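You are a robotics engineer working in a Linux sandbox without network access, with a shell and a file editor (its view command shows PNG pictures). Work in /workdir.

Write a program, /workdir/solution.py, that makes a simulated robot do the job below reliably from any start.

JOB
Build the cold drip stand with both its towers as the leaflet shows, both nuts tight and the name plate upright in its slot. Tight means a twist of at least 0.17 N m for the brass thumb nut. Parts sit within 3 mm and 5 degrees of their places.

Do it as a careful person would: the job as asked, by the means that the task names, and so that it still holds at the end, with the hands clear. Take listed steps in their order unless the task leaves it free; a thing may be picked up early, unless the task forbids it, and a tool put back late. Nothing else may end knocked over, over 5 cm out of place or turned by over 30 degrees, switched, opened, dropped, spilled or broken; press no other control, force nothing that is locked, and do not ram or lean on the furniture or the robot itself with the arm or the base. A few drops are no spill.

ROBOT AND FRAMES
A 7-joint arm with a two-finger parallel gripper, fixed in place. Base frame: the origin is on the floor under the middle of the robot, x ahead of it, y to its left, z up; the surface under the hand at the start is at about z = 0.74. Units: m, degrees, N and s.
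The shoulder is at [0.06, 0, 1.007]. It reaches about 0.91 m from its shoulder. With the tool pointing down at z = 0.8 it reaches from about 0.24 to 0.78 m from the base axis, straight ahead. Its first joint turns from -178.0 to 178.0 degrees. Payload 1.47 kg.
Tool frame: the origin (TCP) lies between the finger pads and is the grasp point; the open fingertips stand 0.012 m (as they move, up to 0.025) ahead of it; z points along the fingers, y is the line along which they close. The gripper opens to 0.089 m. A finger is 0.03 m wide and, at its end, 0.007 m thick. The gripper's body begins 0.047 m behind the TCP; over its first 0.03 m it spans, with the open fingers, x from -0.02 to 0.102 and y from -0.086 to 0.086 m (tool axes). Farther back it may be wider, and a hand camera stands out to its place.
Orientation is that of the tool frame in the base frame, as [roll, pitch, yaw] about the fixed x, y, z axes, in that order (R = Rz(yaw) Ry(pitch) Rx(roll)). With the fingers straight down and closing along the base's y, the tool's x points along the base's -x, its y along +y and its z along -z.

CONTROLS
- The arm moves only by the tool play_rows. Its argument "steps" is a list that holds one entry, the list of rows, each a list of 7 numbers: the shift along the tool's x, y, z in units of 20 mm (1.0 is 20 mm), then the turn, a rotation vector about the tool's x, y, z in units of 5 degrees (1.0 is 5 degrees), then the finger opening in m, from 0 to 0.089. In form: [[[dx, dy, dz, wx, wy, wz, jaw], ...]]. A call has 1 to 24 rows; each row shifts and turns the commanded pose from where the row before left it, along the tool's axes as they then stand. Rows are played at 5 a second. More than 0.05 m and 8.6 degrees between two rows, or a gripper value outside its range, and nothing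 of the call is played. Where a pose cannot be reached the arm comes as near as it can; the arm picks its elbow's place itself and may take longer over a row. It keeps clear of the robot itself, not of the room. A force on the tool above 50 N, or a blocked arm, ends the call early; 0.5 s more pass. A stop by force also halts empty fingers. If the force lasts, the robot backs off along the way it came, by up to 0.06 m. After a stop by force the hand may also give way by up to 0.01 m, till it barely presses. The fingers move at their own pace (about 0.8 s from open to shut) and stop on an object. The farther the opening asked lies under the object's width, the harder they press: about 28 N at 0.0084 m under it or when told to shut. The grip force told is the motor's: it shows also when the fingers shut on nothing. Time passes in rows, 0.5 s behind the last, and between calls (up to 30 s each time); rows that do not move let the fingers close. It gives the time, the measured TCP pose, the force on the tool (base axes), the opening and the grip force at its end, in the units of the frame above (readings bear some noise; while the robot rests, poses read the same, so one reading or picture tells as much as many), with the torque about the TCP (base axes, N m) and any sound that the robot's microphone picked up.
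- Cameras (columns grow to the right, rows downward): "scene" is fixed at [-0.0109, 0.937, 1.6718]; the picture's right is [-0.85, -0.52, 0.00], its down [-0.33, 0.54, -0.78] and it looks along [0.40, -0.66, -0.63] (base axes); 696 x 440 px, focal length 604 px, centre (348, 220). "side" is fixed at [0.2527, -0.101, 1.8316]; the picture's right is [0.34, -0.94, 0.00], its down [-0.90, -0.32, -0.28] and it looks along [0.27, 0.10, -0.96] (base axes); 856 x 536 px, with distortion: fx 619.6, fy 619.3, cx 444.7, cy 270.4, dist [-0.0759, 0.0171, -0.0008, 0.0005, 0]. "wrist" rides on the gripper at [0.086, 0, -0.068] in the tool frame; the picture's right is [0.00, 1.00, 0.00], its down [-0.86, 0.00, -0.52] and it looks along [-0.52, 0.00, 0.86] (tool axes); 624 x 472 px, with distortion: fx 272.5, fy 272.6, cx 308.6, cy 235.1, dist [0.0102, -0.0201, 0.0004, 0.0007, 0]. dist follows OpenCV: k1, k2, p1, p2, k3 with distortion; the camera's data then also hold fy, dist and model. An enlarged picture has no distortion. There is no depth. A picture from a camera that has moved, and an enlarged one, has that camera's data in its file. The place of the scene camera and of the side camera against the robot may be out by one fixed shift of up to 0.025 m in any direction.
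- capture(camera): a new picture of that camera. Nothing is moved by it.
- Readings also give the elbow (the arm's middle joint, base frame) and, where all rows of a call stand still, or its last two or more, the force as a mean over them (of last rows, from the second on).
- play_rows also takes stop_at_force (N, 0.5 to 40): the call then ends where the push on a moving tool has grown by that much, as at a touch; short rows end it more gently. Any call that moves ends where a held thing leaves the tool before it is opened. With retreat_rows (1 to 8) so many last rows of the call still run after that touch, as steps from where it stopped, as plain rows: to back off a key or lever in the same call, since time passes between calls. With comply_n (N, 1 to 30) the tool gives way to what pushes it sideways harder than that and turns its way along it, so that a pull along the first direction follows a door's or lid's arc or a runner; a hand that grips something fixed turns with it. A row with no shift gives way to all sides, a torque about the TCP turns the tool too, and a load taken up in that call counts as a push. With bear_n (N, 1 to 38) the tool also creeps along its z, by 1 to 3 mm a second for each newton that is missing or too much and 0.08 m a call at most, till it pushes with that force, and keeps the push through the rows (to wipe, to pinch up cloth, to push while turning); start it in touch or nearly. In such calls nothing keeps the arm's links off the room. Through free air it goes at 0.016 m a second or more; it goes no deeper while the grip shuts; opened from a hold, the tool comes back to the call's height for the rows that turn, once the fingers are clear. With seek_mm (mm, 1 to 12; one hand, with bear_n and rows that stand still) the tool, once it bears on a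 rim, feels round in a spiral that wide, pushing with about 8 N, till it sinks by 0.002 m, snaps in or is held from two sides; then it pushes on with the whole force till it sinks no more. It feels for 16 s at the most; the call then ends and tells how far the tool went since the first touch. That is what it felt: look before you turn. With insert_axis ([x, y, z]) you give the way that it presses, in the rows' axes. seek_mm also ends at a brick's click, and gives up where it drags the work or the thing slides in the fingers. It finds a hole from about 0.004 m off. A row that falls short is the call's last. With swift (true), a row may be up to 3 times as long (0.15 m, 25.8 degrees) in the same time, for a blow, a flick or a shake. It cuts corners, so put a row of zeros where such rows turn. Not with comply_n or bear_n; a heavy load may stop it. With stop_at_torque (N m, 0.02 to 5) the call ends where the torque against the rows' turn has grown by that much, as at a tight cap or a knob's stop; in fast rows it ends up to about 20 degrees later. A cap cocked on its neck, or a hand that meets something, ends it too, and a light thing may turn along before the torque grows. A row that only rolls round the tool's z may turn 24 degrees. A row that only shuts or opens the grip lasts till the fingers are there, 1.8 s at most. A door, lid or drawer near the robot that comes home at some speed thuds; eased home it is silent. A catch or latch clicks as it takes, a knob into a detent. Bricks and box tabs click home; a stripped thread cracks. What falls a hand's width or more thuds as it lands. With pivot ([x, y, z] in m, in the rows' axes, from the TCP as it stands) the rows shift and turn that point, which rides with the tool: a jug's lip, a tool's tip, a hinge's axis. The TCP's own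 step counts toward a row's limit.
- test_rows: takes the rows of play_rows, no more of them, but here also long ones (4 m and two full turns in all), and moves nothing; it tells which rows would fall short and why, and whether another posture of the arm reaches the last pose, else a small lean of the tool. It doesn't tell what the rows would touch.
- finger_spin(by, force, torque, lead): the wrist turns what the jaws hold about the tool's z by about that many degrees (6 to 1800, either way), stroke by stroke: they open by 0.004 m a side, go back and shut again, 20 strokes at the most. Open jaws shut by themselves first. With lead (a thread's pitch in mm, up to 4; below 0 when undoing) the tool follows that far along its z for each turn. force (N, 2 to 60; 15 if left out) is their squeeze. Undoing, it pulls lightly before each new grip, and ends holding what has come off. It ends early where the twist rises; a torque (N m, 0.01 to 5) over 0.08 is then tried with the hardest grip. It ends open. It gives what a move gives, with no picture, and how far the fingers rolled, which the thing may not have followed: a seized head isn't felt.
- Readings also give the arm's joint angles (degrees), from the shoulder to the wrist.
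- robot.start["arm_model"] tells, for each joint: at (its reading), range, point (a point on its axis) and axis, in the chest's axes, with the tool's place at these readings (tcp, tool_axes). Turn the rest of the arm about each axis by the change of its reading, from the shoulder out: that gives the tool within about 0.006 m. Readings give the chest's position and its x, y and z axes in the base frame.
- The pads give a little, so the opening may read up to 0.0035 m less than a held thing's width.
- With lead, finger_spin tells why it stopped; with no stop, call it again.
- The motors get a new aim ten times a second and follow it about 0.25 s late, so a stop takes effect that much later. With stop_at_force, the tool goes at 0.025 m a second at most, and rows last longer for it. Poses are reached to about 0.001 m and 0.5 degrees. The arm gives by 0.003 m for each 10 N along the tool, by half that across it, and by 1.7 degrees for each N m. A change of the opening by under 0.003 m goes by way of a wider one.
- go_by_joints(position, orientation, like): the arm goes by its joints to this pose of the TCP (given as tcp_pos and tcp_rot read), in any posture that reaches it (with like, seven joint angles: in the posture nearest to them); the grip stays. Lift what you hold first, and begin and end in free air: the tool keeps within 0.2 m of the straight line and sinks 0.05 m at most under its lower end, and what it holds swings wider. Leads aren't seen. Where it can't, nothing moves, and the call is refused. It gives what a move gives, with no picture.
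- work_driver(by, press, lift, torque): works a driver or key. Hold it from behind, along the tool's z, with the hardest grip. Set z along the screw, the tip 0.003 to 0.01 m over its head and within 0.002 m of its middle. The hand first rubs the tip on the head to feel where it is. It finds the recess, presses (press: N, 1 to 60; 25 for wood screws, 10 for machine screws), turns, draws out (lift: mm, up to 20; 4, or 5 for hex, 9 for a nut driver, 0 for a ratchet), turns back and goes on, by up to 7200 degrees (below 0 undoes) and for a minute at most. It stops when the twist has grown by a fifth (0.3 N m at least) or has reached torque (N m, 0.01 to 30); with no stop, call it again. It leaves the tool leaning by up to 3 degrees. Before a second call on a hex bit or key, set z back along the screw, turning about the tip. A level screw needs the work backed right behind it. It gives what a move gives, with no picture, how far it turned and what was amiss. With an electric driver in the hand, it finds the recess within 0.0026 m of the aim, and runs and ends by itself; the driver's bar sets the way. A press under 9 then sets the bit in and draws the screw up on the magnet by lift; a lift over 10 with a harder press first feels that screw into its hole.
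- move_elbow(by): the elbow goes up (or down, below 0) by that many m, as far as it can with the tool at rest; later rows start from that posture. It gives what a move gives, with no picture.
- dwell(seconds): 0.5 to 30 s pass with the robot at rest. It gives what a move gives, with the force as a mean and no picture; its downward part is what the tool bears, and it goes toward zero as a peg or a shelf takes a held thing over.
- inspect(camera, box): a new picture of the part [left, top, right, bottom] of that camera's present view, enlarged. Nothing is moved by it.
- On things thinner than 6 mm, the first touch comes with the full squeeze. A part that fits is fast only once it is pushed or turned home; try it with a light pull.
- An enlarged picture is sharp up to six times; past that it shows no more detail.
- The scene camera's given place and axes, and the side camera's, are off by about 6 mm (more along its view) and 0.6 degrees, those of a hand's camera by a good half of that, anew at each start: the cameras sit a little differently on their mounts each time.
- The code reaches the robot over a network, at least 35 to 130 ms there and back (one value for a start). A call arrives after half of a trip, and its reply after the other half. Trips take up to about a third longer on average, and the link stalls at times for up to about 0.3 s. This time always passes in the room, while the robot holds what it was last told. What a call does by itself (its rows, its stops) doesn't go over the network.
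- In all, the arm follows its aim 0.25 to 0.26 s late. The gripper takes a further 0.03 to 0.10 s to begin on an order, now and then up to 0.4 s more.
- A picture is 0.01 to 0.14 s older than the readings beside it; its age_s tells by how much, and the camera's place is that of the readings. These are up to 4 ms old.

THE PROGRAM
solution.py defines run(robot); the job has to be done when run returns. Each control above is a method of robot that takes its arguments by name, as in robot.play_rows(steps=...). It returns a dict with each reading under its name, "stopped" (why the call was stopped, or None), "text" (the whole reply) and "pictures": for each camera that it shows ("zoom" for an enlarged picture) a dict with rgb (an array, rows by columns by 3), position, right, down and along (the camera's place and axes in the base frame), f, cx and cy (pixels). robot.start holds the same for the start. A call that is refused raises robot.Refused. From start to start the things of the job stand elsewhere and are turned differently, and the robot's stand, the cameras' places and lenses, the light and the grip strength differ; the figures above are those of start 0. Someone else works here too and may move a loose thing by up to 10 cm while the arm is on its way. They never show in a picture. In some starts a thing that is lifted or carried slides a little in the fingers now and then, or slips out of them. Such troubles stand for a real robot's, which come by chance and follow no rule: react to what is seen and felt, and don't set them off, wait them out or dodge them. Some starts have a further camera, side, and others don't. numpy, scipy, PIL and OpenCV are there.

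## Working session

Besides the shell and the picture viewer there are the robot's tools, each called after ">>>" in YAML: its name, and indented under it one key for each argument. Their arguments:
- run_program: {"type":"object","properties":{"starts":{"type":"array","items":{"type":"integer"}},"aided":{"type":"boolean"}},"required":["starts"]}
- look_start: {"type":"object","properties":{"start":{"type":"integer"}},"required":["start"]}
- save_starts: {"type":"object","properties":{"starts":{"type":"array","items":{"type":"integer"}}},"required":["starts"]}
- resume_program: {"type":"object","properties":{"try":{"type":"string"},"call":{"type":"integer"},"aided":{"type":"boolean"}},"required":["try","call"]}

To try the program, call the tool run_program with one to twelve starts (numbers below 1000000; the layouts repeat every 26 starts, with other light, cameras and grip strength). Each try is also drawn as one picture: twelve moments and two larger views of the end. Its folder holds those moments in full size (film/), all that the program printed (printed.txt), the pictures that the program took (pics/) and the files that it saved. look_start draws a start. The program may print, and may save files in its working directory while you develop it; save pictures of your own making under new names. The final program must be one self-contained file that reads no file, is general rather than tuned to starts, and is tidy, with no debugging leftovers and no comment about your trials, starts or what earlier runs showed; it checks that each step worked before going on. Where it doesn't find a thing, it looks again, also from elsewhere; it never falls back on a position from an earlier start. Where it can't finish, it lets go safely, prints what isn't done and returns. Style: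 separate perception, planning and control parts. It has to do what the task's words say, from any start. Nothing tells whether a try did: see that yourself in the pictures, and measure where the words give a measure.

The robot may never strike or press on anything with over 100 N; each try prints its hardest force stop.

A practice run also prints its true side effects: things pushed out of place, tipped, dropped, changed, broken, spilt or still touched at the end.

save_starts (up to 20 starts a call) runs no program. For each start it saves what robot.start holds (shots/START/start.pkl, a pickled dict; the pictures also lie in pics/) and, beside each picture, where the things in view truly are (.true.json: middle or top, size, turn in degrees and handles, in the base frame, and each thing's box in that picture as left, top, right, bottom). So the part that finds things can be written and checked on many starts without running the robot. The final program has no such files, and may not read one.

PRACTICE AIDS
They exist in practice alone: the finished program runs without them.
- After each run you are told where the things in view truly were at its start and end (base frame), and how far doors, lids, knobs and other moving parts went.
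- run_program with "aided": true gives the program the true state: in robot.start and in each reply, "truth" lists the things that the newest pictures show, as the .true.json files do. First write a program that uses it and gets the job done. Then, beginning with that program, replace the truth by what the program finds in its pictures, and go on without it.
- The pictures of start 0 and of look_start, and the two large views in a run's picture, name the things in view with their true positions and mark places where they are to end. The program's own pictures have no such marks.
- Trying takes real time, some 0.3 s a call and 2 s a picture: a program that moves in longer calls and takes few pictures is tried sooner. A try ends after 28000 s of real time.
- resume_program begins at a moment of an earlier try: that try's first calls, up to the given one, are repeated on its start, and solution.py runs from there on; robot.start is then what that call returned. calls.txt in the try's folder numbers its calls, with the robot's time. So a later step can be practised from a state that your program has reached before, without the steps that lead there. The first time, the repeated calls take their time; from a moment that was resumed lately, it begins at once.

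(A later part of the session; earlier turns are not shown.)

```bash
cd /workdir; cat src/a_data.py
```

```text
"""Builds the cold drip stand in the order of its leaflet.

The hand camera surveys the table and is calibrated on the stand's base. Each part is then looked
at closely, picked from above, checked in the hand, lowered by touch and checked in its place.
Parts that can't be picked from above are first set down on a free spot.

Units are m, degrees, N and s. Poses are 4 x 4 matrices in the robot's base frame.
"""
from collections import Counter
from contextlib import suppress
from copy import copy
from dataclasses import dataclass, field, replace
from functools import cache, cached_property
from typing import NamedTuple

import cv2
import numpy as np
from scipy import fft, ndimage
from scipy.optimize import least_squares
from scipy.spatial.transform import Rotation

# ======================================================================================
# Geometry
# ======================================================================================


def frame(position=(0, 0, 0), yaw=0.0, pitch=0.0, roll=0.0):
    pose = np.eye(4)
    pose[:3, :3] = Rotation.from_euler("xyz", [roll, pitch, yaw], degrees=True).as_matrix()
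    pose[:3, 3] = position
    return pose


def shifted(pose, shift):
    pose = pose.copy()
    pose[:3, 3] += shift
    return pose


def raised(pose, height):
    return shifted(pose, (0, 0, height))


def carried(pose, points):
    return np.asarray(points) @ pose[:3, :3].T + pose[:3, 3]


def yaw_of(pose):
    return np.degrees(np.arctan2(-pose[0, 1], pose[1, 1]))


def tilt_of(pose):
    return np.degrees(np.arccos(np.clip(pose[2, 2], -1, 1)))


def turn_between(a, b):
    """The rotation vector from one pose to another, in the axes of the first."""
    return Rotation.from_matrix(a[:3, :3].T @ b[:3, :3]).as_rotvec(degrees=True)


def standing(pose, z=None):
    """The pose set upright, on the table or at a height."""
    return frame((*pose[:2, 3], TABLE_Z if z is None else z), yaw_of(pose))


def wrapped(angle):
    return (angle + 180) % 360 - 180


def apart(a, b):
    """Level distance between two poses."""
    return np.linalg.norm(a[:2, 3] - b[:2, 3])


def spaced(low, high, step):
    return np.linspace(low, high, int(np.ceil(abs(high - low) / step - 1e-9)) + 1)


def lattice(*axes):
    return np.stack(np.meshgrid(*axes, indexing="ij"), -1).reshape(-1, len(axes))


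def ring_points(radius, z, count=24, x=0.0):
    angles = np.linspace(0, 2 * np.pi, count, endpoint=False)
    return np.stack([x + radius * np.cos(angles), radius * np.sin(angles), np.full(count, z)], 1)


# An edge is an array of samples, each [point, tangent, facing]. An outline is a function that gives
# the samples that show to an eye.
UP = np.array([0.0, 0.0, 1.0])


def circle(radius, z, x=0.0, on_wall=False):
    count = int(np.clip(radius * 2400, 16, 64))
    outward = ring_points(1.0, 0.0, count)
    facing = outward if on_wall else np.tile(UP, (count, 1))
    return np.stack([ring_points(radius, z, count, x), np.cross(UP, outward), facing], 1)


def segment(start, end, step):
    length = np.linalg.norm(end - start)
    shares = np.linspace(0, 1, max(4, int(length / step)))[1:-1]
    return np.array([[start + share * (end - start), (end - start) / length, UP] for share in shares])


def rectangle(half_length, front, back, z, step):
    ends = np.array([[-half_length, front, z], [half_length, front, z], [half_length, back, z], [-half_length, back, z]])
    return joined(*[segment(start, end, min(step, np.linalg.norm(end - start) / 8))
                    for start, end in zip(ends, np.roll(ends, -1, 0))])


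def joined(*edges):
    return np.concatenate(edges)


def shown_to(eye, edge):
    return edge[((eye - edge[:, 0]) * edge[:, 2]).sum(1) > 0.01]


def silhouettes(profile, eye):
    """The lines along which an eye sees the wall of a round part end."""
    bearing, distance, edges = np.arctan2(eye[1], eye[0]), np.hypot(*eye[:2]), []
    for (r0, z0), (r1, z1) in zip(profile, profile[1:]):
        radius = r0 + (r1 - r0) * (eye[2] - z0) / (z1 - z0 + 1e-9)
        if z1 - z0 > 0.003 and abs(radius) < distance:
            for angle in bearing + np.array([-1, 1]) * np.arccos(radius / distance):
                outward = np.array([np.cos(angle), np.sin(angle), 0])
                edges.append(segment(r0 * outward + z0 * UP, r1 * outward + z1 * UP, 0.002))
    return edges


# ======================================================================================
# The kit
# ======================================================================================

TABLE_Z = 0.74
TOWER_X, ROD_X, SLOT_Y = 0.043, 0.108, -0.055
TOWERS, RODS = ((-TOWER_X, 0), (TOWER_X, 0)), ((-ROD_X, 0), (ROD_X, 0))
BASE_TOP, BASE_MIDDLE_Y, ROD_TOP = 0.024, -0.012, 0.147
LEAFLET_HALF_WIDTH, LEAFLET_TOP, LEAFLET_DEPTH = 0.21, (0.14, 0.27), 0.21


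@dataclass(frozen=True, eq=False)
class Kind:
    """A kind of part. Its frame lies in the middle of its foot, with x along it if it is long."""
    name: str
    size: tuple         # length, breadth, height
    top: np.ndarray     # the level edges that are searched for, all at one height
    more: np.ndarray    # further edges that help to fit its pose
    colours: tuple      # (points, red, blue, light): log ratios against the table's colour
    profile: tuple = ()  # radius and height of each corner of a round part's wall, from the foot up
    rims: tuple = ()    # radius and height of each circle that shows on it from some side
    least_score: float = 0.65  # how well its outline has to show in a close view
    width: float = 0    # between the finger pads
    span: float = 0     # the same along a long part, round its ends or through its holes
    bite: float = 0     # how far the fingertips reach under its top
    deep_bite: float = 0  # the same where it is only moved on the table
    seats: tuple = ()   # x, y in the stand's frame: x along the stand, y toward its back
    entry: float = 0    # height over the table of what it has to go into or onto
    seat: float = 0     # height of its foot over the table when it sits
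    let_go: float = 0   # how far over its seat the lowering ends

    @property
    def height(self):
        return self.size[2]

    @property
    def is_round(self):
        return self.size[0] == self.size[1]

    @property
    def waist(self):
        """The heights between which it is widest."""
        widest = [z for radius, z in self.profile if radius > self.size[0] / 2 - 0.001] or [0.010, self.height]
        margin = min(0.006, (widest[-1] - widest[0]) / 2)
        return widest[0] + margin, widest[-1] - margin

    def outline(self, eye):
        """The outline of the upright part, seen from above."""
        return shown_to(eye, joined(self.top, self.more))

    def contour(self, eye):
        """The outline of the part, seen from any side."""
        edge = joined(self.creases, *silhouettes(self.profile, eye))
        rays = eye - edge[:, 0]
        rays /= np.linalg.norm(rays, axis=1, keepdims=True)
        x, y, z = (edge[:, 0] + np.geomspace(0.001, 0.08, 16)[:, None, None] * rays).T
        if self.is_round:
            depth = np.interp(z, *np.transpose(self.profile)[::-1]) - np.hypot(x, y)
        else:
            depth = np.minimum(self.size[0] / 2 - np.abs(x), self.size[1] / 2 - np.abs(y))
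        return edge[(np.minimum(depth, np.minimum(z, self.height - z)) < 0.0003).all(1)]

    @cached_property
    def creases(self):
        if self.is_round:
            return joined(*[circle(radius, z) for radius, z in self.rims])
        x, y = self.size[0] / 2, self.size[1] / 2
        feet = lattice((-x, x), (-y, y), [0])
        return joined(self.top, rectangle(x, -y, y, 0, 0.004), *[segment(p, p + self.height * UP, 0.002) for p in feet])

    @cached_property
    def surface(self):
        """Points on its top and its sides."""
        length, breadth, height = self.size
        if self.is_round:
            ends = np.array(self.profile + ((0, height),))
            rings = [start + share * (end - start) for start, end in zip(ends, ends[1:])
                     for share in spaced(0, 1, 0.008 / np.linalg.norm(end - start))[:-1]]
            return np.concatenate([ring_points(r, z, int(r * 800) + 1) for r, z in rings])
        points = lattice(*[spaced(-extent / 2, extent / 2, 0.008) for extent in (length, breadth)], spaced(0, height, 0.008))
        return points[(np.abs(points) > np.array([length / 2, breadth / 2, height]) - 1e-6).any(1)]

    def width_at(self, height):
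        """Its width between pads that grip it at a height, from the side or by its ends."""
        x, _, z = self.surface.T
        return 2 * x[np.abs(z - height) < 0.012].max()

    def rest_tilt(self, tilt):
        """The tilt to which it falls when it is let go at a tilt."""
        _, y, z = self.surface.T
        angles = np.radians(np.arange(-1, 182))
        heights = (np.outer(np.abs(np.sin(angles)), y) + np.outer(np.cos(angles), z.mean() - z)).max(1)
        tilt = round(tilt)
        while step := heights[tilt:tilt + 3].argmin() - 1:
            tilt += int(step)
        return tilt


def band(inner, outer, z):
    return np.concatenate([ring_points(r, z, 16) for r in np.linspace(inner, outer, 3)])


def strips(half_length, ys, z):
    return lattice(np.linspace(-half_length, half_length, 16), ys, [z])


BASE = Kind(
    "base", (0.260, 0.115, BASE_TOP),
    rectangle(0.130, -0.0695, 0.0453, 0.0232, 0.004),
    joined(*[circle(r, 0.0312, x) for r in (0.030, 0.032) for x in (-TOWER_X, TOWER_X)],
           rectangle(0.039, -0.064, -0.046, 0.0327, 0.004)),
    ((strips(0.12, (-0.039, 0.039), BASE_TOP), 0.38, -0.04, -0.57),))
PLATE = Kind(
    "name plate", (0.072, 0.010, 0.033),
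    rectangle(0.0358, -0.005, 0.005, 0.0328, 0.002), np.zeros((0, 3, 3)),
    ((strips(0.03, (-0.002, 0, 0.002), 0.033), 0.17, 0.0, 0.39),),
    width=0.010, span=0.072, bite=0.020, deep_bite=0.025, seats=((0, SLOT_Y),), entry=0.034, seat=BASE_TOP)
CARAFE = Kind(
    "carafe", (0.056, 0.056, 0.075),
    circle(0.023, 0.075), joined(circle(0.0206, 0.075), circle(0.0277, 0.001)),
    ((band(0.003, 0.015, 0.075), 0.23, -0.15, -0.32), (band(0.020, 0.022, 0.075), 0.30, -0.18, -0.38)),
    ((0.028, 0), (0.028, 0.059), (0.023, 0.067), (0.023, 0.075)), ((0.0275, 0), (0.023, 0.075), (0.0206, 0.075)),
    least_score=0.4, width=0.056, bite=0.034, deep_bite=0.048, seats=TOWERS, entry=0.032, seat=BASE_TOP)
COLUMN = Kind(
    "column", (0.028, 0.028, 0.096),
    joined(circle(0.0139, 0.096), circle(0.0044, 0.0954)), circle(0.0139, 0.0, on_wall=True),
    ((band(0.008, 0.012, 0.096), 0.41, -0.17, -0.25),),
    ((0.014, 0), (0.014, 0.008), (0.0115, 0.014), (0.0115, 0.082), (0.014, 0.088), (0.014, 0.096)),
    ((0.0046, 0), (0.014, 0), (0.014, 0.096), (0.0046, 0.096)),
    width=0.027, bite=0.030, deep_bite=0.034, seats=RODS, entry=ROD_TOP, seat=BASE_TOP)
SHELF = Kind(
    "shelf", (0.260, 0.058, 0.012),
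    joined(*[circle(0.0206, 0.012, x) for x in (-TOWER_X, TOWER_X)],
           *[circle(0.0048, 0.012, x) for x in (-ROD_X, ROD_X)],
           rectangle(0.130, -0.029, 0.029, 0.012, 0.005)), np.zeros((0, 3, 3)),
    ((strips(0.12, (-0.025, 0.025), 0.012), 0.39, -0.04, -0.38),),
    width=0.058, span=0.045, bite=0.0105, deep_bite=0.0105, seats=((0, 0),), entry=ROD_TOP, seat=0.120)
NUT = Kind(
    "thumb nut", (0.024, 0.024, 0.016),
    joined(circle(0.0108, 0.016), circle(0.0033, 0.016)), circle(0.0112, 0.0035, on_wall=True),
    ((band(0.005, 0.009, 0.016), 0.32, -0.70, -0.05),),
    ((0.0087, 0), (0.0087, 0.0035), (0.0117, 0.0035), (0.0117, 0.015), (0.0108, 0.016)),
    ((0.0033, 0), (0.0087, 0), (0.0115, 0.004), (0.0108, 0.016), (0.0033, 0.016)),
    width=0.024, bite=0.012, deep_bite=0.013, seats=RODS, entry=ROD_TOP, seat=0.132, let_go=0.006)
GLASS = Kind(
    "brew glass", (0.056, 0.056, 0.068),
    circle(0.0283, 0.060), joined(circle(0.0281, 0.0643), circle(0.028, 0.0681), circle(0.028, 0.021, on_wall=True)),
    ((band(0.003, 0.020, 0.068), 0.04, 0.04, -0.09),),
    ((0.020, 0), (0.020, 0.020), (0.028, 0.020), (0.028, 0.068)),
    ((0.020, 0), (0.028, 0.020), (0.0283, 0.060), (0.0283, 0.0643), (0.028, 0.068)),
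    least_score=0.4, width=0.056, bite=0.032, deep_bite=0.040, seats=TOWERS, entry=0.132, seat=0.112)
BASKET = Kind(
    "filter basket", (0.056, 0.056, 0.044),
    joined(circle(0.0281, 0.0442), circle(0.0213, 0.043)), circle(0.028, 0.0365, on_wall=True),
    ((band(0.024, 0.0265, 0.044), 0.13, 0.12, 0.20), (band(0.003, 0.018, 0.044), 0.13, 0.12, -0.79)),
    ((0.0225, 0), (0.024, 0.003), (0.024, 0.036), (0.028, 0.036), (0.028, 0.044)),
    ((0.0225, 0), (0.028, 0.036), (0.028, 0.044), (0.0213, 0.044)),
    width=0.056, bite=0.0075, deep_bite=0.024, seats=TOWERS, entry=0.180, seat=0.144)
DISC = Kind(
    "spreader disc", (0.041, 0.041, 0.017),
    circle(0.0204, 0.0035), circle(0.0056, 0.017),
    ((band(0.009, 0.018, 0.003), 0.15, 0.08, 0.37),),
    ((0.0204, 0), (0.0204, 0.0035), (0.006, 0.0035), (0.006, 0.017)),
    ((0.0204, 0), (0.0204, 0.0035), (0.0056, 0.017)),
    least_score=0.55, width=0.013, bite=0.010, deep_bite=0.012, seats=TOWERS, entry=0.188, seat=0.168, let_go=0.0145)
VALVE = Kind(
    "drip valve", (0.056, 0.056, 0.029),
    joined(circle(0.0278, 0.029), circle(0.0192, 0.0288)), circle(0.028, 0.0145, on_wall=True),
    ((band(0.022, 0.026, 0.029), 0.14, 0.12, -0.70), (band(0.003, 0.016, 0.029), 0.15, 0.12, -0.90)),
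    ((0.0205, 0), (0.0205, 0.0075), (0.028, 0.0075), (0.028, 0.029)),
    ((0.0205, 0), (0.028, 0.0075), (0.028, 0.0142), (0.028, 0.0222), (0.0278, 0.029), (0.0192, 0.029)),
    width=0.056, bite=0.018, deep_bite=0.024, seats=TOWERS, entry=0.188, seat=0.1805)
TANK = Kind(
    "water tank", (0.056, 0.056, 0.058),
    circle(0.028, 0.0581), joined(circle(0.025, 0.0571), circle(0.028, 0.010, on_wall=True)),
    ((band(0.003, 0.026, 0.058), -0.07, 0.16, -0.23),),
    ((0.0185, 0), (0.0185, 0.0075), (0.028, 0.0075), (0.028, 0.058)),
    ((0.0185, 0), (0.028, 0.0075), (0.028, 0.058), (0.025, 0.058)),
    least_score=0.4, width=0.056, bite=0.032, deep_bite=0.040, seats=TOWERS, entry=0.2095, seat=0.202)
LID = Kind(
    "tank lid", (0.056, 0.056, 0.024),
    circle(0.0279, 0.0115), joined(circle(0.0064, 0.0243), circle(0.0279, 0.0076, on_wall=True)),
    ((band(0.003, 0.025, 0.012), 0.38, -0.04, -0.62),),
    ((0.0245, 0), (0.0245, 0.007), (0.028, 0.007), (0.028, 0.0115), (0.007, 0.0115), (0.007, 0.024)),
    ((0.0245, 0), (0.028, 0.007), (0.028, 0.0115), (0.0064, 0.024)),
    width=0.016, bite=0.010, deep_bite=0.010, seats=TOWERS, entry=0.260, seat=0.253)
LEAFLET_ORDER = (PLATE, CARAFE, COLUMN, SHELF, NUT, GLASS, BASKET, DISC, VALVE, TANK, LID)


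@dataclass(eq=False)
class Part:
    kind: Kind
    pose: np.ndarray

    @property
    def points(self):
        return carried(self.pose, self.kind.surface)

    @property
    def middle(self):
        return carried(self.pose, (0, 0, self.kind.height / 2))

    @property
    def top(self):
        return self.points[:, 2].max()

    @property
    def bottom(self):
        return self.points[:, 2].min()

    @property
    def has_fallen(self):
        return tilt_of(self.pose) > 25

    @property
    def is_on_stand(self):
        return self.bottom > TABLE_Z + BASE_TOP - 0.005

    def settled(self):
        """The part as it comes to rest when it is let go on the table."""
        tilt, points = tilt_of(self.pose), self.points
        rest, axis = self.kind.rest_tilt(tilt), np.cross(UP, self.pose[:3, 2])
        turn = frame(points[points[:, 2].argmin()])
        turn[:3, :3] = Rotation.from_rotvec(axis / (np.linalg.norm(axis) + 1e-9) * (rest - tilt), True).as_matrix()
        pose = turn @ shifted(self.pose, -turn[:3, 3])
        return Part(self.kind, raised(pose, TABLE_Z - Part(self.kind, pose).bottom) if rest else standing(pose))

    def gap_to(self, points):
        """Distance of points from the cylinder or box around the part, below zero inside it."""
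        half = np.array(self.kind.size) / 2
        local = np.abs(carried(np.linalg.inv(self.pose), points) - (0, 0, half[2]))
        if self.kind.is_round:
            local, half = np.stack([np.hypot(local[..., 0], local[..., 1]), local[..., 2]], -1), half[1:]
        return np.linalg.norm(np.maximum(local - half, 0), axis=-1) + np.minimum((local - half).max(-1), 0)


@dataclass
class Scene:
    """What is known of the table. The frames of table, stand and leaflet have y away from the robot."""
    table: np.ndarray
    table_size: tuple
    stand: np.ndarray = None
    leaflet: np.ndarray = None
    loose: list = field(default_factory=list)
    built: list = field(default_factory=list)   # (kind, seat) of what sits on the stand

    def seat_pose(self, kind, seat):
        return self.stand @ frame((*seat, kind.seat))

    def base(self):
        return Part(BASE, self.stand @ frame((0, BASE_MIDDLE_Y, 0)))

    def built_parts(self):
        return [Part(kind, self.seat_pose(kind, seat)) for kind, seat in self.built]

    def left_to_do(self):
        return [(kind, seat) for kind in LEAFLET_ORDER for seat in kind.seats if (kind, seat) not in self.built]

    def missing(self):
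        """The kinds, one for each part, that are neither built in nor known to lie about."""
        return list((Counter(kind for kind, _ in self.left_to_do()) - Counter(part.kind for part in self.loose)).elements())

    def known(self):
        return [self.base()] + self.built_parts() + self.loose

    def without(self, *parts):
        return replace(self, loose=[part for part in self.loose if part not in parts])

    def on_table(self, points, margin=0.0):
        local = carried(np.linalg.inv(self.table), points)[..., :2]
        return (np.abs(local) <= np.array(self.table_size) / 2 - margin).all(-1)


# ======================================================================================
# The robot
# ======================================================================================

SHOULDER = np.array([0.06, 0.0, 1.007])
UPPER_ARM, FOREARM, FOREARM_KINK = 0.2977, 0.3512, np.radians(12.75)
WRIST_BACK, WRIST_ASIDE = 0.247, 0.076
WIDEST = 0.089
PAD_HALF_WIDTH = 0.015
CAMERA_AT = np.array([0.086, 0.0, -0.0685])
CAMERA_AXES = np.array([[0, 1, 0], [-0.8558, 0, -0.5173], [-0.5173, 0, 0.8558]]).T


def tool_pose(position, yaw, lean=0.0, roll=0.0):
    """Fingers down, the camera on the side of the yaw, and the fingers swung that way by the lean."""
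    return frame(position, yaw, -lean, 180 + roll)


def fingertip(opening):
    """How far the fingertips stand ahead of the TCP."""
    return np.sqrt(0.055 ** 2 - (opening / 2 - 0.009) ** 2) - 0.030


def finger_boxes(opening):
    """One finger, as boxes [low corner, high corner] in the tool frame. The other is its mirror."""
    tip, y = fingertip(opening), opening / 2
    return np.array([
        [[-0.015, y, tip - 0.045], [0.015, y + 0.007, tip]],
        [[-0.010, y, tip - 0.048], [0.010, y + 0.014, tip - 0.008]],
        [[-0.015, y, tip - 0.060], [0.015, y + 0.029, tip - 0.036]],
        [[-0.012, y, -0.095], [0.012, y + 0.048, -0.030 - 0.35 * opening]]])


PALM_BOXES = np.array([
    [[-0.024, -0.052, -0.080], [0.030, 0.052, -0.047]],
    [[-0.040, -0.052, -0.170], [0.040, 0.052, -0.075]],
    [[-0.058, -0.019, -0.138], [-0.030, 0.019, -0.090]],
    [[0.030, -0.020, -0.110], [0.115, 0.020, -0.058]]])


def corners(boxes):
    """The corners of boxes and of their mirrors."""
    points = np.concatenate([lattice(*box.T) for box in boxes])
    return np.r_[points, points * (1, -1, 1)]
```

```bash
cd /workdir; cat src/b_perception.py
```

```text
# ======================================================================================
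# Perception
# ======================================================================================

MAP_STEP = 0.00125
FAINT_EDGE = 0.02       # a slope of the log colour, per pixel, that counts as half an edge
LEAST_SHOWN = 0.3       # the share of an outline that has to be in view for a full score


def log_colours(rgb):
    return np.log(rgb.astype(np.float32) + 12)


def greenness(colours):
    return colours[..., 1] - (colours[..., 0] + colours[..., 2]) / 2


def sample(image, pixels):
    flat = pixels.reshape(-1, 2).astype(np.float32)
    grid = np.resize(flat, (len(flat) // 1024 + 1, 1024, 2))
    values = cv2.remap(image, grid, None, cv2.INTER_LINEAR, borderMode=cv2.BORDER_CONSTANT)
    return values.reshape(-1, *image.shape[2:])[:len(flat)].reshape(pixels.shape[:-1] + image.shape[2:])


def edge_field(colours):
    """Per pixel a vector at twice the angle of the colour's slope, 0 to 1 long with its strength."""
    dx, dy = cv2.Sobel(colours, -1, 1, 0, scale=1 / 8), cv2.Sobel(colours, -1, 0, 1, scale=1 / 8)
    xx, yy, xy = (np.einsum("ijk,ijk->ij", a, b) for a, b in ((dx, dx), (dy, dy), (dx, dy)))
    return np.dstack([xx - yy, 2 * xy]) / (xx + yy + FAINT_EDGE ** 2)[..., None]


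@dataclass
class Mount:
    """How the hand camera differs from its data: shift, turn (radians) and focal length (share)."""
    error: np.ndarray = field(default_factory=lambda: np.zeros(7))


class View:
    """An undistorted picture of the hand camera."""

    def __init__(self, picture, tool, opening, mount):
        self.tool, self.mount = tool, mount
        self.axes = np.stack([picture["right"], picture["down"], picture["along"]], 1)
        self.focal, self.centre = picture["f"], np.array([picture["cx"], picture["cy"]]) - 0.5
        self.colours = cv2.GaussianBlur(log_colours(picture["rgb"]), (0, 0), 0.7)
        self.edges = edge_field(self.colours)
        self.free = np.ones(self.colours.shape[:2], np.float32)
        self.free[:3] = self.free[-3:] = self.free[:, :3] = self.free[:, -3:] = 0
        for box in finger_boxes(opening):
            for points in np.split(corners([box]), 2):
                self.hide(carried(tool, points))
        green = (greenness(self.colours) > 0.07) & (self.free > 0)
        self.table_colour = np.median(self.colours[green if green.any() else ~green], 0)

    def camera(self):
        error = self.mount.error
        position = self.tool[:3, 3] + self.axes @ (CAMERA_AT @ CAMERA_AXES + error[:3])
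        return position, self.axes @ Rotation.from_rotvec(error[3:6]).as_matrix(), self.focal * (1 + error[6])

    def project(self, points):
        position, axes, focal = self.camera()
        local = (points - position) @ axes
        return local[..., :2] / np.maximum(local[..., 2:], 1e-3) * focal + self.centre

    def trace(self, outline, pose, shifts=0.0):
        """Points, pixels, normals in the picture, and visibility of an outline at a pose."""
        edge = outline(carried(np.linalg.inv(pose), self.camera()[0]))
        points = carried(pose, edge[:, 0])
        along = self.project(points + 1e-4 * edge[:, 1] @ pose[:3, :3].T) - self.project(points)
        normals = along[:, ::-1] * (1, -1) / (np.linalg.norm(along, axis=1, keepdims=True) + 1e-9)
        pixels = self.project(points + shifts)
        return edge[:, 0], pixels, normals, sample(self.free, pixels) > 0.99

    def hide(self, points):
        """Leaves out of the picture what the hull of the points covers."""
        pixels = np.clip(self.project(points), -20000, 20000).round().astype(np.int32)
        cv2.fillConvexPoly(self.free, cv2.convexHull(pixels), 0)

    def without(self, parts):
        view = copy(self)
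        view.free = self.free.copy()
        for part in parts:
            view.hide(part.points)
        view.free = cv2.erode(view.free, np.ones((5, 5)))
        return view

    def blurred(self):
        view = copy(self)
        view.edges = cv2.GaussianBlur(self.edges, (0, 0), 2.0)
        return view

    def hide_leaflet(self, leaflet):
        position, axes, focal = self.camera()
        rows, columns = self.free.shape
        pixels = lattice(np.arange(rows), np.arange(columns))[:, ::-1]
        rays = np.c_[(pixels - self.centre) / focal, np.ones(len(pixels))] @ axes.T @ leaflet[:3, :3]
        origin = carried(np.linalg.inv(leaflet), position)
        for slope in (np.array([0, *LEAFLET_TOP]), np.array([0, LEAFLET_DEPTH, 0])):
            normal, length = np.cross((1, 0, 0), slope), np.linalg.norm(slope)
            distance = -(origin @ normal) / (rays @ normal + 1e-12)
            hits = origin + distance[:, None] * rays
            covered = ((distance > 0) & (np.abs(hits[:, 0]) < LEAFLET_HALF_WIDTH + 0.006)
                       & (np.abs(hits @ slope / length - length / 2) < length / 2 + 0.006))
            self.free[covered.reshape(rows, columns)] = 0


def table_round(points, green):
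    """The frame and the size of the rectangle round the largest green area in a lattice of points."""
    labels, _ = ndimage.label(ndimage.binary_opening(green, np.ones((3, 3))))
    largest = labels.ravel() == 1 + np.bincount(labels.ravel(), minlength=2)[1:].argmax()
    centre, size, yaw = cv2.minAreaRect(points[largest, :2].astype(np.float32))
    yaw += 90 * (size[0] < size[1])
    return facing_robot(frame((*centre, TABLE_Z), yaw)), (max(size), min(size))


def find_table(picture):
    """The table's rough frame and size, from a fixed camera's picture."""
    xs, ys = spaced(-0.5, 1.4, 0.005), spaced(-1.25, 1.25, 0.005)
    points = lattice(xs, ys, [TABLE_Z])
    local = (points - picture["position"]) @ np.stack([picture["right"], picture["down"], picture["along"]], 1)
    pixels = local[:, :2] / np.maximum(local[:, 2:], 1e-3) * picture["f"] + (picture["cx"], picture["cy"])
    return table_round(points, greenness(sample(log_colours(picture["rgb"]), pixels)).reshape(len(xs), -1) > 0.075)


def facing_robot(pose):
    """The pose, turned by half a turn if its y points toward the robot."""
    return pose if pose[:2, 1] @ (pose[:2, 3] - SHOULDER[:2]) > 0 else pose @ frame(yaw=180)


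class TableMap:
    """The views of an area of the table, redrawn from straight above at any height."""

    def __init__(self, views, origin, size):
        self.views, self.origin = views, origin
        self.xs, self.ys = (np.arange(-extent / 2, extent / 2, MAP_STEP) for extent in size)

    def points(self, height):
        return carried(self.origin, lattice(self.xs, self.ys, [height])).astype(np.float32)

    def layers(self, height):
        points = self.points(height)
        for view in self.views:
            pixels = view.project(points).astype(np.float32).reshape(len(self.xs), -1, 2)
            colours, free = (cv2.remap(image, pixels, None, cv2.INTER_LINEAR) for image in (view.colours, view.free))
            yield view, colours, cv2.erode(free, np.ones((3, 3))) > 0.99

    def edges(self, height):
        total, count = 0, 0.5
        for _, colours, free in self.layers(height):
            total, count = total + edge_field(colours) * free[..., None], count + free
        return (-total[..., 0] + 1j * total[..., 1]) / count

    def matches(self, image, points, weights_at, yaws, count):
        """The best poses for weighted points on the image."""
        shape = [fft.next_fast_len(n + int(np.abs(points).max() / MAP_STEP) + 8) for n in image.shape]
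        image = ndimage.gaussian_filter(image.astype(np.complex64), 0.6)
        spectrum = fft.fft2(image, shape)
        best, best_yaw = np.full(image.shape, -np.inf), np.zeros(image.shape)
        for yaw in yaws:
            cells = np.round(carried(frame(yaw=yaw), points)[:, :2] / MAP_STEP).astype(int)
            kernel = np.zeros(shape, np.complex64)
            np.add.at(kernel, tuple(cells.T), weights_at(yaw))
            score = fft.ifft2(spectrum * fft.fft2(kernel).conj()).real[:image.shape[0], :image.shape[1]]
            best_yaw[score > best] = yaw
            best = np.maximum(best, score)
        peaks = np.argwhere((best == ndimage.maximum_filter(best, 11)) & (best > 1e-3))
        peaks = peaks[np.argsort(-best[tuple(peaks.T)])[:count]]
        return [self.origin @ frame((self.xs[i], self.ys[j], 0), best_yaw[i, j]) for i, j in peaks]

    def candidates(self, kind, count):
        points, tangents = kind.top[:, 0], kind.top[:, 1]
        doubled = -(tangents[:, 0] + 1j * tangents[:, 1]) ** 2 / len(points)
        step = np.degrees(2 * MAP_STEP / np.abs(points[:, 0]).mean())
        yaws = [0] if kind.is_round else np.arange(0, 180, step)
        return self.matches(self.edges(points[0, 2]), points,
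                            lambda yaw: doubled * np.exp(2j * np.radians(yaw)), yaws, count)

    def ground(self):
        """Where the views show the table's green, and where they show anything."""
        green = seen = False
        for view, colours, free in self.layers(0.0):
            green = green | (free & (greenness(colours) > 0.6 * greenness(view.table_colour)))
            seen = seen | free
        return green, seen

    def table(self):
        return table_round(self.points(0.0), self.ground()[0])

    def leaflet(self):
        """The leaflet's frame, in the middle of its lower edge: paper behind it, none before or beside."""
        green, seen = self.ground()
        points = lattice(spaced(-0.24, 0.24, 0.004) + 0.002, spaced(-0.03, 0.03, 0.004), [0])
        inside = (np.abs(points[:, 0]) < LEAFLET_HALF_WIDTH) & (points[:, 1] > 0)
        found = self.matches(seen & ~green, points, lambda _: 2.0 * inside - 1, spaced(-30, 30, 1.5), 1)
        return found[0] if found else None

    def patches(self, scene, kind, count):
        """The middles of the areas that differ most from the table in hue, at the size of a kind."""
        height = min(kind.size[1:]) / 2
        total, weight = 0, 0.3
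        for view, colours, free in self.layers(height):
            hue = np.std(colours - view.table_colour, axis=2)
            total, weight = total + np.clip(hue / 0.025 - 0.5, 0, 1) * free, weight + free
        points = self.points(height)
        odd = total / weight * scene.on_table(points, 0.01).reshape(total.shape)
        odd = ndimage.gaussian_filter(odd, max(kind.size) / 3 / MAP_STEP, mode="constant")
        peaks = np.flatnonzero((odd == ndimage.maximum_filter(odd, 31)) & (odd > 0.08))
        print('    patches', kind.name, [(points[i, :2].round(3).tolist(), round(float(odd.ravel()[i]), 2)) for i in peaks[np.argsort(-odd.ravel()[peaks])[:count + 2]]])  # DEV
        return points[peaks[np.argsort(-odd.ravel()[peaks])[:count]]]


def map_of(views, scene):
    for view in views:
        view.hide_leaflet(scene.leaflet)
    return TableMap(views, scene.table, scene.table_size)


def agreement(views, outline, pose, shifts=np.zeros((1, 3))):
    """How well the pictures show an outline at a pose, up to 1, for each shift of the pose."""
    total, count, least = 0, 0, 1
    for view in views:
        points, pixels, normals, shown = view.trace(outline, pose, shifts[:, None])
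        vectors = sample(view.edges, pixels)
        x, y = normals.T
        total += ((vectors[..., 0] * (x * x - y * y) + vectors[..., 1] * 2 * x * y) * shown).sum(1)
        count, least = count + shown.sum(1), max(least, LEAST_SHOWN * len(points))
    return total / np.maximum(count, least)


def best_shift(views, outline, pose, search, step):
    """The score and the pose at which the outline agrees best, within a level search distance."""
    steps = spaced(-search, search, step)
    shifts = lattice(steps, steps, [0])
    scores = agreement(views, outline, pose, shifts)
    return scores.max(), shifted(pose, shifts[scores.argmax()])


def colours_at(views, points, pose):
    """Red, blue and light of the points that show, as log ratios against the table's colour."""
    found = [np.zeros((0, 3))]
    for view in views:
        pixels = view.project(carried(pose, points))
        shown = sample(view.free, pixels) > 0.99
        if shown.mean() > 0.3:
            found.append(sample(view.colours, pixels)[shown] - view.table_colour)
    red, green, blue = np.concatenate(found).T
    return np.stack([red - green, blue - green, green], 1)


def colour_misfit(views, kind, pose):
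    """How far the colours at a pose, glare aside, are from those of the kind; about 1 is usual for it."""
    misfits = []
    for points, red, blue, light in kind.colours:
        seen = colours_at(views, points, pose)
        glare = seen[:, 2] > light + 0.45
        seen = seen[~glare] if 4 * glare.sum() < 3 * len(seen) else seen
        hue_spread = 0.03 + 0.2 * np.hypot(red, blue)
        misfits.append(np.linalg.norm((np.median(seen, 0) - (red, blue, light)) / (hue_spread, hue_spread, 0.3))
                       if len(seen) else 9.0)
    return np.mean(misfits)


def refine(views, outline, arrange, spread, reaches):
    """Fits the values that arrange turns into a pose, so that the outline lies on edges in the views.

    The values start at zero, and spread tells how far they are expected to stray from it.
    """
    def nearest_edges(view, pose, reach):
        points, pixels, normals, shown = view.trace(outline, pose)
        scale = view.focal / np.linalg.norm(pose[:3, 3] - view.camera()[0])
        offsets = spaced(-1, 1, 0.04) * max(2.0, reach * scale)
        line = pixels[:, None] + normals[:, None] * offsets[:, None]
        step = 0.6 * normals[:, None]
        slope = np.linalg.norm(sample(view.colours, line + step) - sample(view.colours, line - step), axis=2)
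        strength = np.sqrt(slope) * (1 - 0.5 * (offsets / offsets[-1]) ** 2)
        peak = (slope >= np.roll(slope, 1, 1)) & (slope > np.roll(slope, -1, 1))
        peak[:, [0, -1]] = False
        pick = np.arange(len(points)), (strength * peak).argmax(1)
        keep = shown & peak[pick] & (slope[pick] > FAINT_EDGE)
        return points[keep], line[pick][keep], normals[keep] / max(1.0, reach * scale / 4)

    values = np.zeros(len(spread))
    for reach in reaches:
        targets = [nearest_edges(view, arrange(values * spread), reach) for view in views]

        def misfit(trial):
            pose = arrange(trial * spread)
            errors = np.concatenate([((view.project(carried(pose, points)) - pixels) * normals).sum(1)
                                     for view, (points, pixels, normals) in zip(views, targets)])
            return np.r_[np.arcsinh(2 * errors) / 2, trial]

        values = least_squares(misfit, values, x_scale="jac", max_nfev=12).x
    return arrange(values * spread)


def settle(views, outline, kind, pose, search):
    """The best pose within the search distance of a pose, at the same height and tilt."""
    pose = best_shift(views, outline, pose, search, 0.0007)[1]
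    turns = not kind.is_round or Part(kind, pose).has_fallen
    return refine(views, outline, lambda v: frame(pose[:3, 3] + (*v[:2], 0), v[2] * turns) @ shifted(pose, -pose[:3, 3]),
                  (0.003, 0.003, 3), (0.003, 0.002, 0.001, 0.0007) if turns else (0.001, 0.0007))


def fit_stand(views, scene, mount=None):
    """The stand's pose, fitted to the views; a mount that is given is fitted with it."""
    before = None if mount is None else mount.error.copy()

    def arrange(values):
        if mount is not None:
            mount.error = before + values[3:]
        return scene.stand @ frame((*values[:2], 0), values[2])

    spread = (0.01, 0.01, 3) + (() if mount is None else (0.003, 0.003, 0.01, 0.006, 0.006, 0.006, 0.002))
    return refine([view.without(scene.built_parts()) for view in views], BASE.outline, arrange, spread,
                  (0.008, 0.006, 0.004, 0.003, 0.002, 0.0015, 0.001, 0.001))


def shows_base(view, scene):
    print('    base %.2f' % best_shift([view.without(scene.built_parts())], BASE.outline, scene.stand, 0.0015, 0.0005)[0])  # DEV
    return best_shift([view.without(scene.built_parts())], BASE.outline, scene.stand, 0.0015, 0.0005)[0] > 0.4


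def rated(views, kind, pose):
    """A rough pose improved a little, and how much it looks like a part of the kind, up to 1."""
    score, pose = best_shift(views, kind.outline, pose, 0.0015, 0.00075)
    return score - 0.04 * max(0.0, colour_misfit(views, kind, pose) ** 2 - 1), pose


def find_stand(table_map, scene):
    """The stand's pose, with what is built on it, or None."""
    found = []
    for pose in table_map.candidates(BASE, 3):
        turned = pose @ frame((0, 2 * BASE_MIDDLE_Y, 0), 180)
        for stand in (pose, turned):
            views = [view.without(replace(scene, stand=stand).built_parts()) for view in table_map.views]
            found.append(rated(views, BASE, settle(views, BASE.outline, BASE, stand, 0.002)))
    print('    stand scores', [round(item[0], 2) for item in found])  # DEV
    score, pose = max(found, key=lambda item: item[0], default=(0, None))
    return pose if score > 0.4 else None


def find_parts(table_map, scene):
    """The missing parts that stand upright on the table, each with its score."""
    wanted, found, parts = scene.missing(), [], {}
    for kind in set(wanted):
        for pose in table_map.candidates(kind, 24):
            if scene.base().gap_to(pose[:3, 3]) > 0.001:
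                score, pose = rated(table_map.views, kind, pose)
                found.append((score, Part(kind, pose)))
    for score, part in sorted(found, key=lambda item: -item[0]):
        if (score > 0.4 and part.kind in wanted
                and all(other.gap_to(part.points).min() > -0.004 for other in scene.loose + list(parts))):
            wanted.remove(part.kind)
            parts[part] = score
    return parts


def attitudes(kind):
    """The ways in which a part may rest, as a list of headings for each."""
    if kind.is_round:
        return [[frame(yaw=yaw, pitch=tilt) for yaw in range(0, 360, 6 if tilt % 180 else 360)]
                for tilt in {kind.rest_tilt(tilt) for tilt in range(0, 181, 3)}]
    if kind is SHELF:
        return [[frame(yaw=yaw, pitch=pitch, roll=roll) for yaw in range(0, 180, 2)]
                for pitch, roll in lattice(spaced(-18, 18, 6), (-15, 0, 15))]
    return [[frame(yaw=yaw, roll=roll) for yaw in range(0, 360, 5)] for roll in (0, 90)]


def hue_misfit(views, part):
    """How far the hue all over a part is from that of its kind; about 1 is usual for it."""
    seen, (_, red, blue, _) = colours_at(views, part.kind.surface, part.pose), part.kind.colours[0]
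    return np.hypot(*(np.median(seen, 0)[:2] - (red, blue))) / (0.05 + 0.2 * np.hypot(red, blue)) if len(seen) else 9.0


def fit_freely(views, kind, pose):
    """The score and the part for a rough pose that is fitted with no tilt or height held."""
    middle = frame((0, 0, kind.height / 2))

    def arrange(values):
        turn = frame((0, 0, 0), 0 if kind.is_round else values[5], *values[3:5])
        return shifted(pose @ middle @ turn @ np.linalg.inv(middle), values[:3])

    part = Part(kind, refine(views, kind.contour, arrange, (0.003, 0.003, 0.001, 5, 5, 5), (0.003, 0.002, 0.0015, 0.001)))
    sunk = max(0.0, TABLE_Z - 0.0015 - part.bottom)
    doubt = 40 * sunk + 0.04 * max(0.0, hue_misfit(views, part) ** 2 - 1)
    return agreement(views, kind.contour, part.pose)[0] - doubt, part


def text_up(views, part):
    """The name plate with its frame turned so that the bold line of its text is in its upper half."""
    light = np.zeros(2)
    for view in views:
        eye = carried(np.linalg.inv(part.pose), view.camera()[0])
        for index, z in enumerate((0.008, 0.025)):
            points = strips(0.03, [np.copysign(0.005, eye[1])], z)
            light[index] += abs(eye[1]) * sample(view.colours, view.project(carried(part.pose, points))).mean()
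    return part if light[0] > light[1] else Part(PLATE, part.pose @ frame((0, 0, PLATE.height), roll=180))


def find_lying(views, kind, site):
    """The score and the part that fit best on the table near a site, in any attitude."""
    soft = [view.blurred() for view in views]
    steps = spaced(-0.03, 0.03, 0.002)
    shifts, fits = lattice(steps, steps, [TABLE_Z]), []
    for headings in attitudes(kind):
        rough = []
        for attitude in headings:
            part = Part(kind, attitude)
            pose = shifted(attitude, (*(site - part.middle)[:2], -part.bottom))
            scores = agreement(soft, lambda eye: kind.contour(eye)[::2], pose, shifts)
            rough.append((scores.max(), shifted(pose, shifts[scores.argmax()])))
        fits += [fit_freely(views, kind, pose) for _, pose in sorted(rough, key=lambda item: -item[0])[:6]]
    score, part = max(fits, key=lambda item: item[0])
    print('    lying', kind.name, (part.middle * 1000).round(1), 'bottom %.1f hue %.1f' % ((part.bottom - TABLE_Z) * 1000, hue_misfit(views, part)), ' '.join('%.2f/%.0f' % (a, tilt_of(b.pose)) for a, b in sorted(fits, key=lambda item: -item[0])[:7]))  # DEV
    part = text_up(views, part) if kind is PLATE else part
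    rests = np.linalg.norm(turn_between(part.pose, part.settled().pose)) < 9 and part.bottom < TABLE_Z + 0.003
    return score, part.settled() if rests else part


def find_landed(views, kind, seat):
    """The part that has come to rest in its seat or a little over it, or None."""
    soft, fits = [view.blurred() for view in views], []
    steps = spaced(-0.008, 0.008, 0.002)
    shifts = lattice(steps, steps, spaced(0, kind.entry - kind.seat + 0.002, 0.002))
    for pitch, roll in ((0, 0), (7, 0), (-7, 0), (0, 10), (0, -10)):
        pose = seat @ frame(pitch=pitch, roll=roll)
        part = fit_freely(views, kind, shifted(pose, shifts[agreement(soft, kind.contour, pose, shifts).argmax()]))[1]
        fits.append(((rated(views, kind, part.pose)[0] + agreement(views, kind.contour, part.pose)[0]) / 2, part))
    score, part = max(fits, key=lambda item: item[0])
    print('    landed', kind.name, '%.2f' % score, ((np.linalg.inv(seat) @ part.pose)[:3, 3] * 1000).round(1), 'tilt %.0f' % tilt_of(part.pose))  # DEV
    if score < 0.46:
        return None
    top = shifted(seat, part.pose[:3, 3] - seat[:3, 3] + kind.height * (part.pose[:3, 2] - UP))
    return Part(kind, top) if tilt_of(part.pose) < 6 and kind is not SHELF else part


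def locate(view, part):
    """The exact pose of a part in a close view, or None if it isn't about where it was."""
    kind = part.kind
    outline = kind.contour if part.has_fallen else kind.outline
    pose = settle([view], outline, kind, part.pose, 0.008)
    score = agreement([view], outline, pose)[0]
    misfit = 0.0 if part.has_fallen else colour_misfit([view], kind, pose)
    print('    locate', kind.name, (pose[:2, 3] * 1000).round(1), 'shift %.1f score %.2f colour %.1f' % (apart(pose, part.pose) * 1000, score, misfit))  # DEV
    return pose if score > (0.4 if part.has_fallen else kind.least_score) and misfit < 4 else None


def hold_in(view, kind, hold):
    """The pose of a held part in the tool frame. It may have slid down and swung since it was gripped."""
    pivot = frame((0, 0, fingertip(kind.width) - kind.bite / 2))
    offsets = lattice(spaced(-0.0015, 0.0015, 0.0003), [0], spaced(-0.004, kind.bite, 0.0004))
    doubts = 0.08 * (offsets[:, 0] / 0.001) ** 2 + 0.05 * np.minimum(np.abs(offsets[:, 2]) / 0.001, 1)
    found = []
    for pitch in spaced(-15, 15, 2.5):
        swung = pivot @ frame(pitch=pitch) @ np.linalg.inv(pivot) @ hold
        scores = agreement([view], kind.outline, view.tool @ swung, offsets @ view.tool[:3, :3].T)
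        scores -= doubts + 0.15 * (pitch != 0)
        found.append((scores.max(), shifted(swung, offsets[scores.argmax()])))
    score, pose = max(found, key=lambda item: item[0])
    print('    hold %.2f' % score, ((pose - hold)[:3, 3] * 1000).round(1), 'pitch %.1f' % turn_between(hold, pose)[1])  # DEV
    return pose


def pose_near(view, kind, seat):
    """The pose of a part that sits within a few mm of its seat, or None if it isn't seen there."""
    level = settle([view], kind.outline, kind, seat, 0.004)
    pivot = frame((0, 0, kind.height))
    pose = refine([view], kind.outline, lambda v: level @ pivot @ frame(v[:3], 0, *v[3:]) @ np.linalg.inv(pivot),
                  (0.002, 0.002, 0.001, 1, 1), (0.0007, 0.0005))
    scores = [agreement([view], kind.outline, fit)[0] for fit in (level, pose)]
    print('    seat', kind.name, ((np.linalg.inv(seat) @ level)[:2, 3] * 1000).round(1), 'free', ((np.linalg.inv(seat) @ pose)[:3, 3] * 1000).round(1), 'tilt %.1f scores %.2f %.2f' % (tilt_of(pose), *scores))  # DEV
    if max(scores) < 0.4:
        return None
    return level if scores[0] > scores[1] - 0.15 else pose
```

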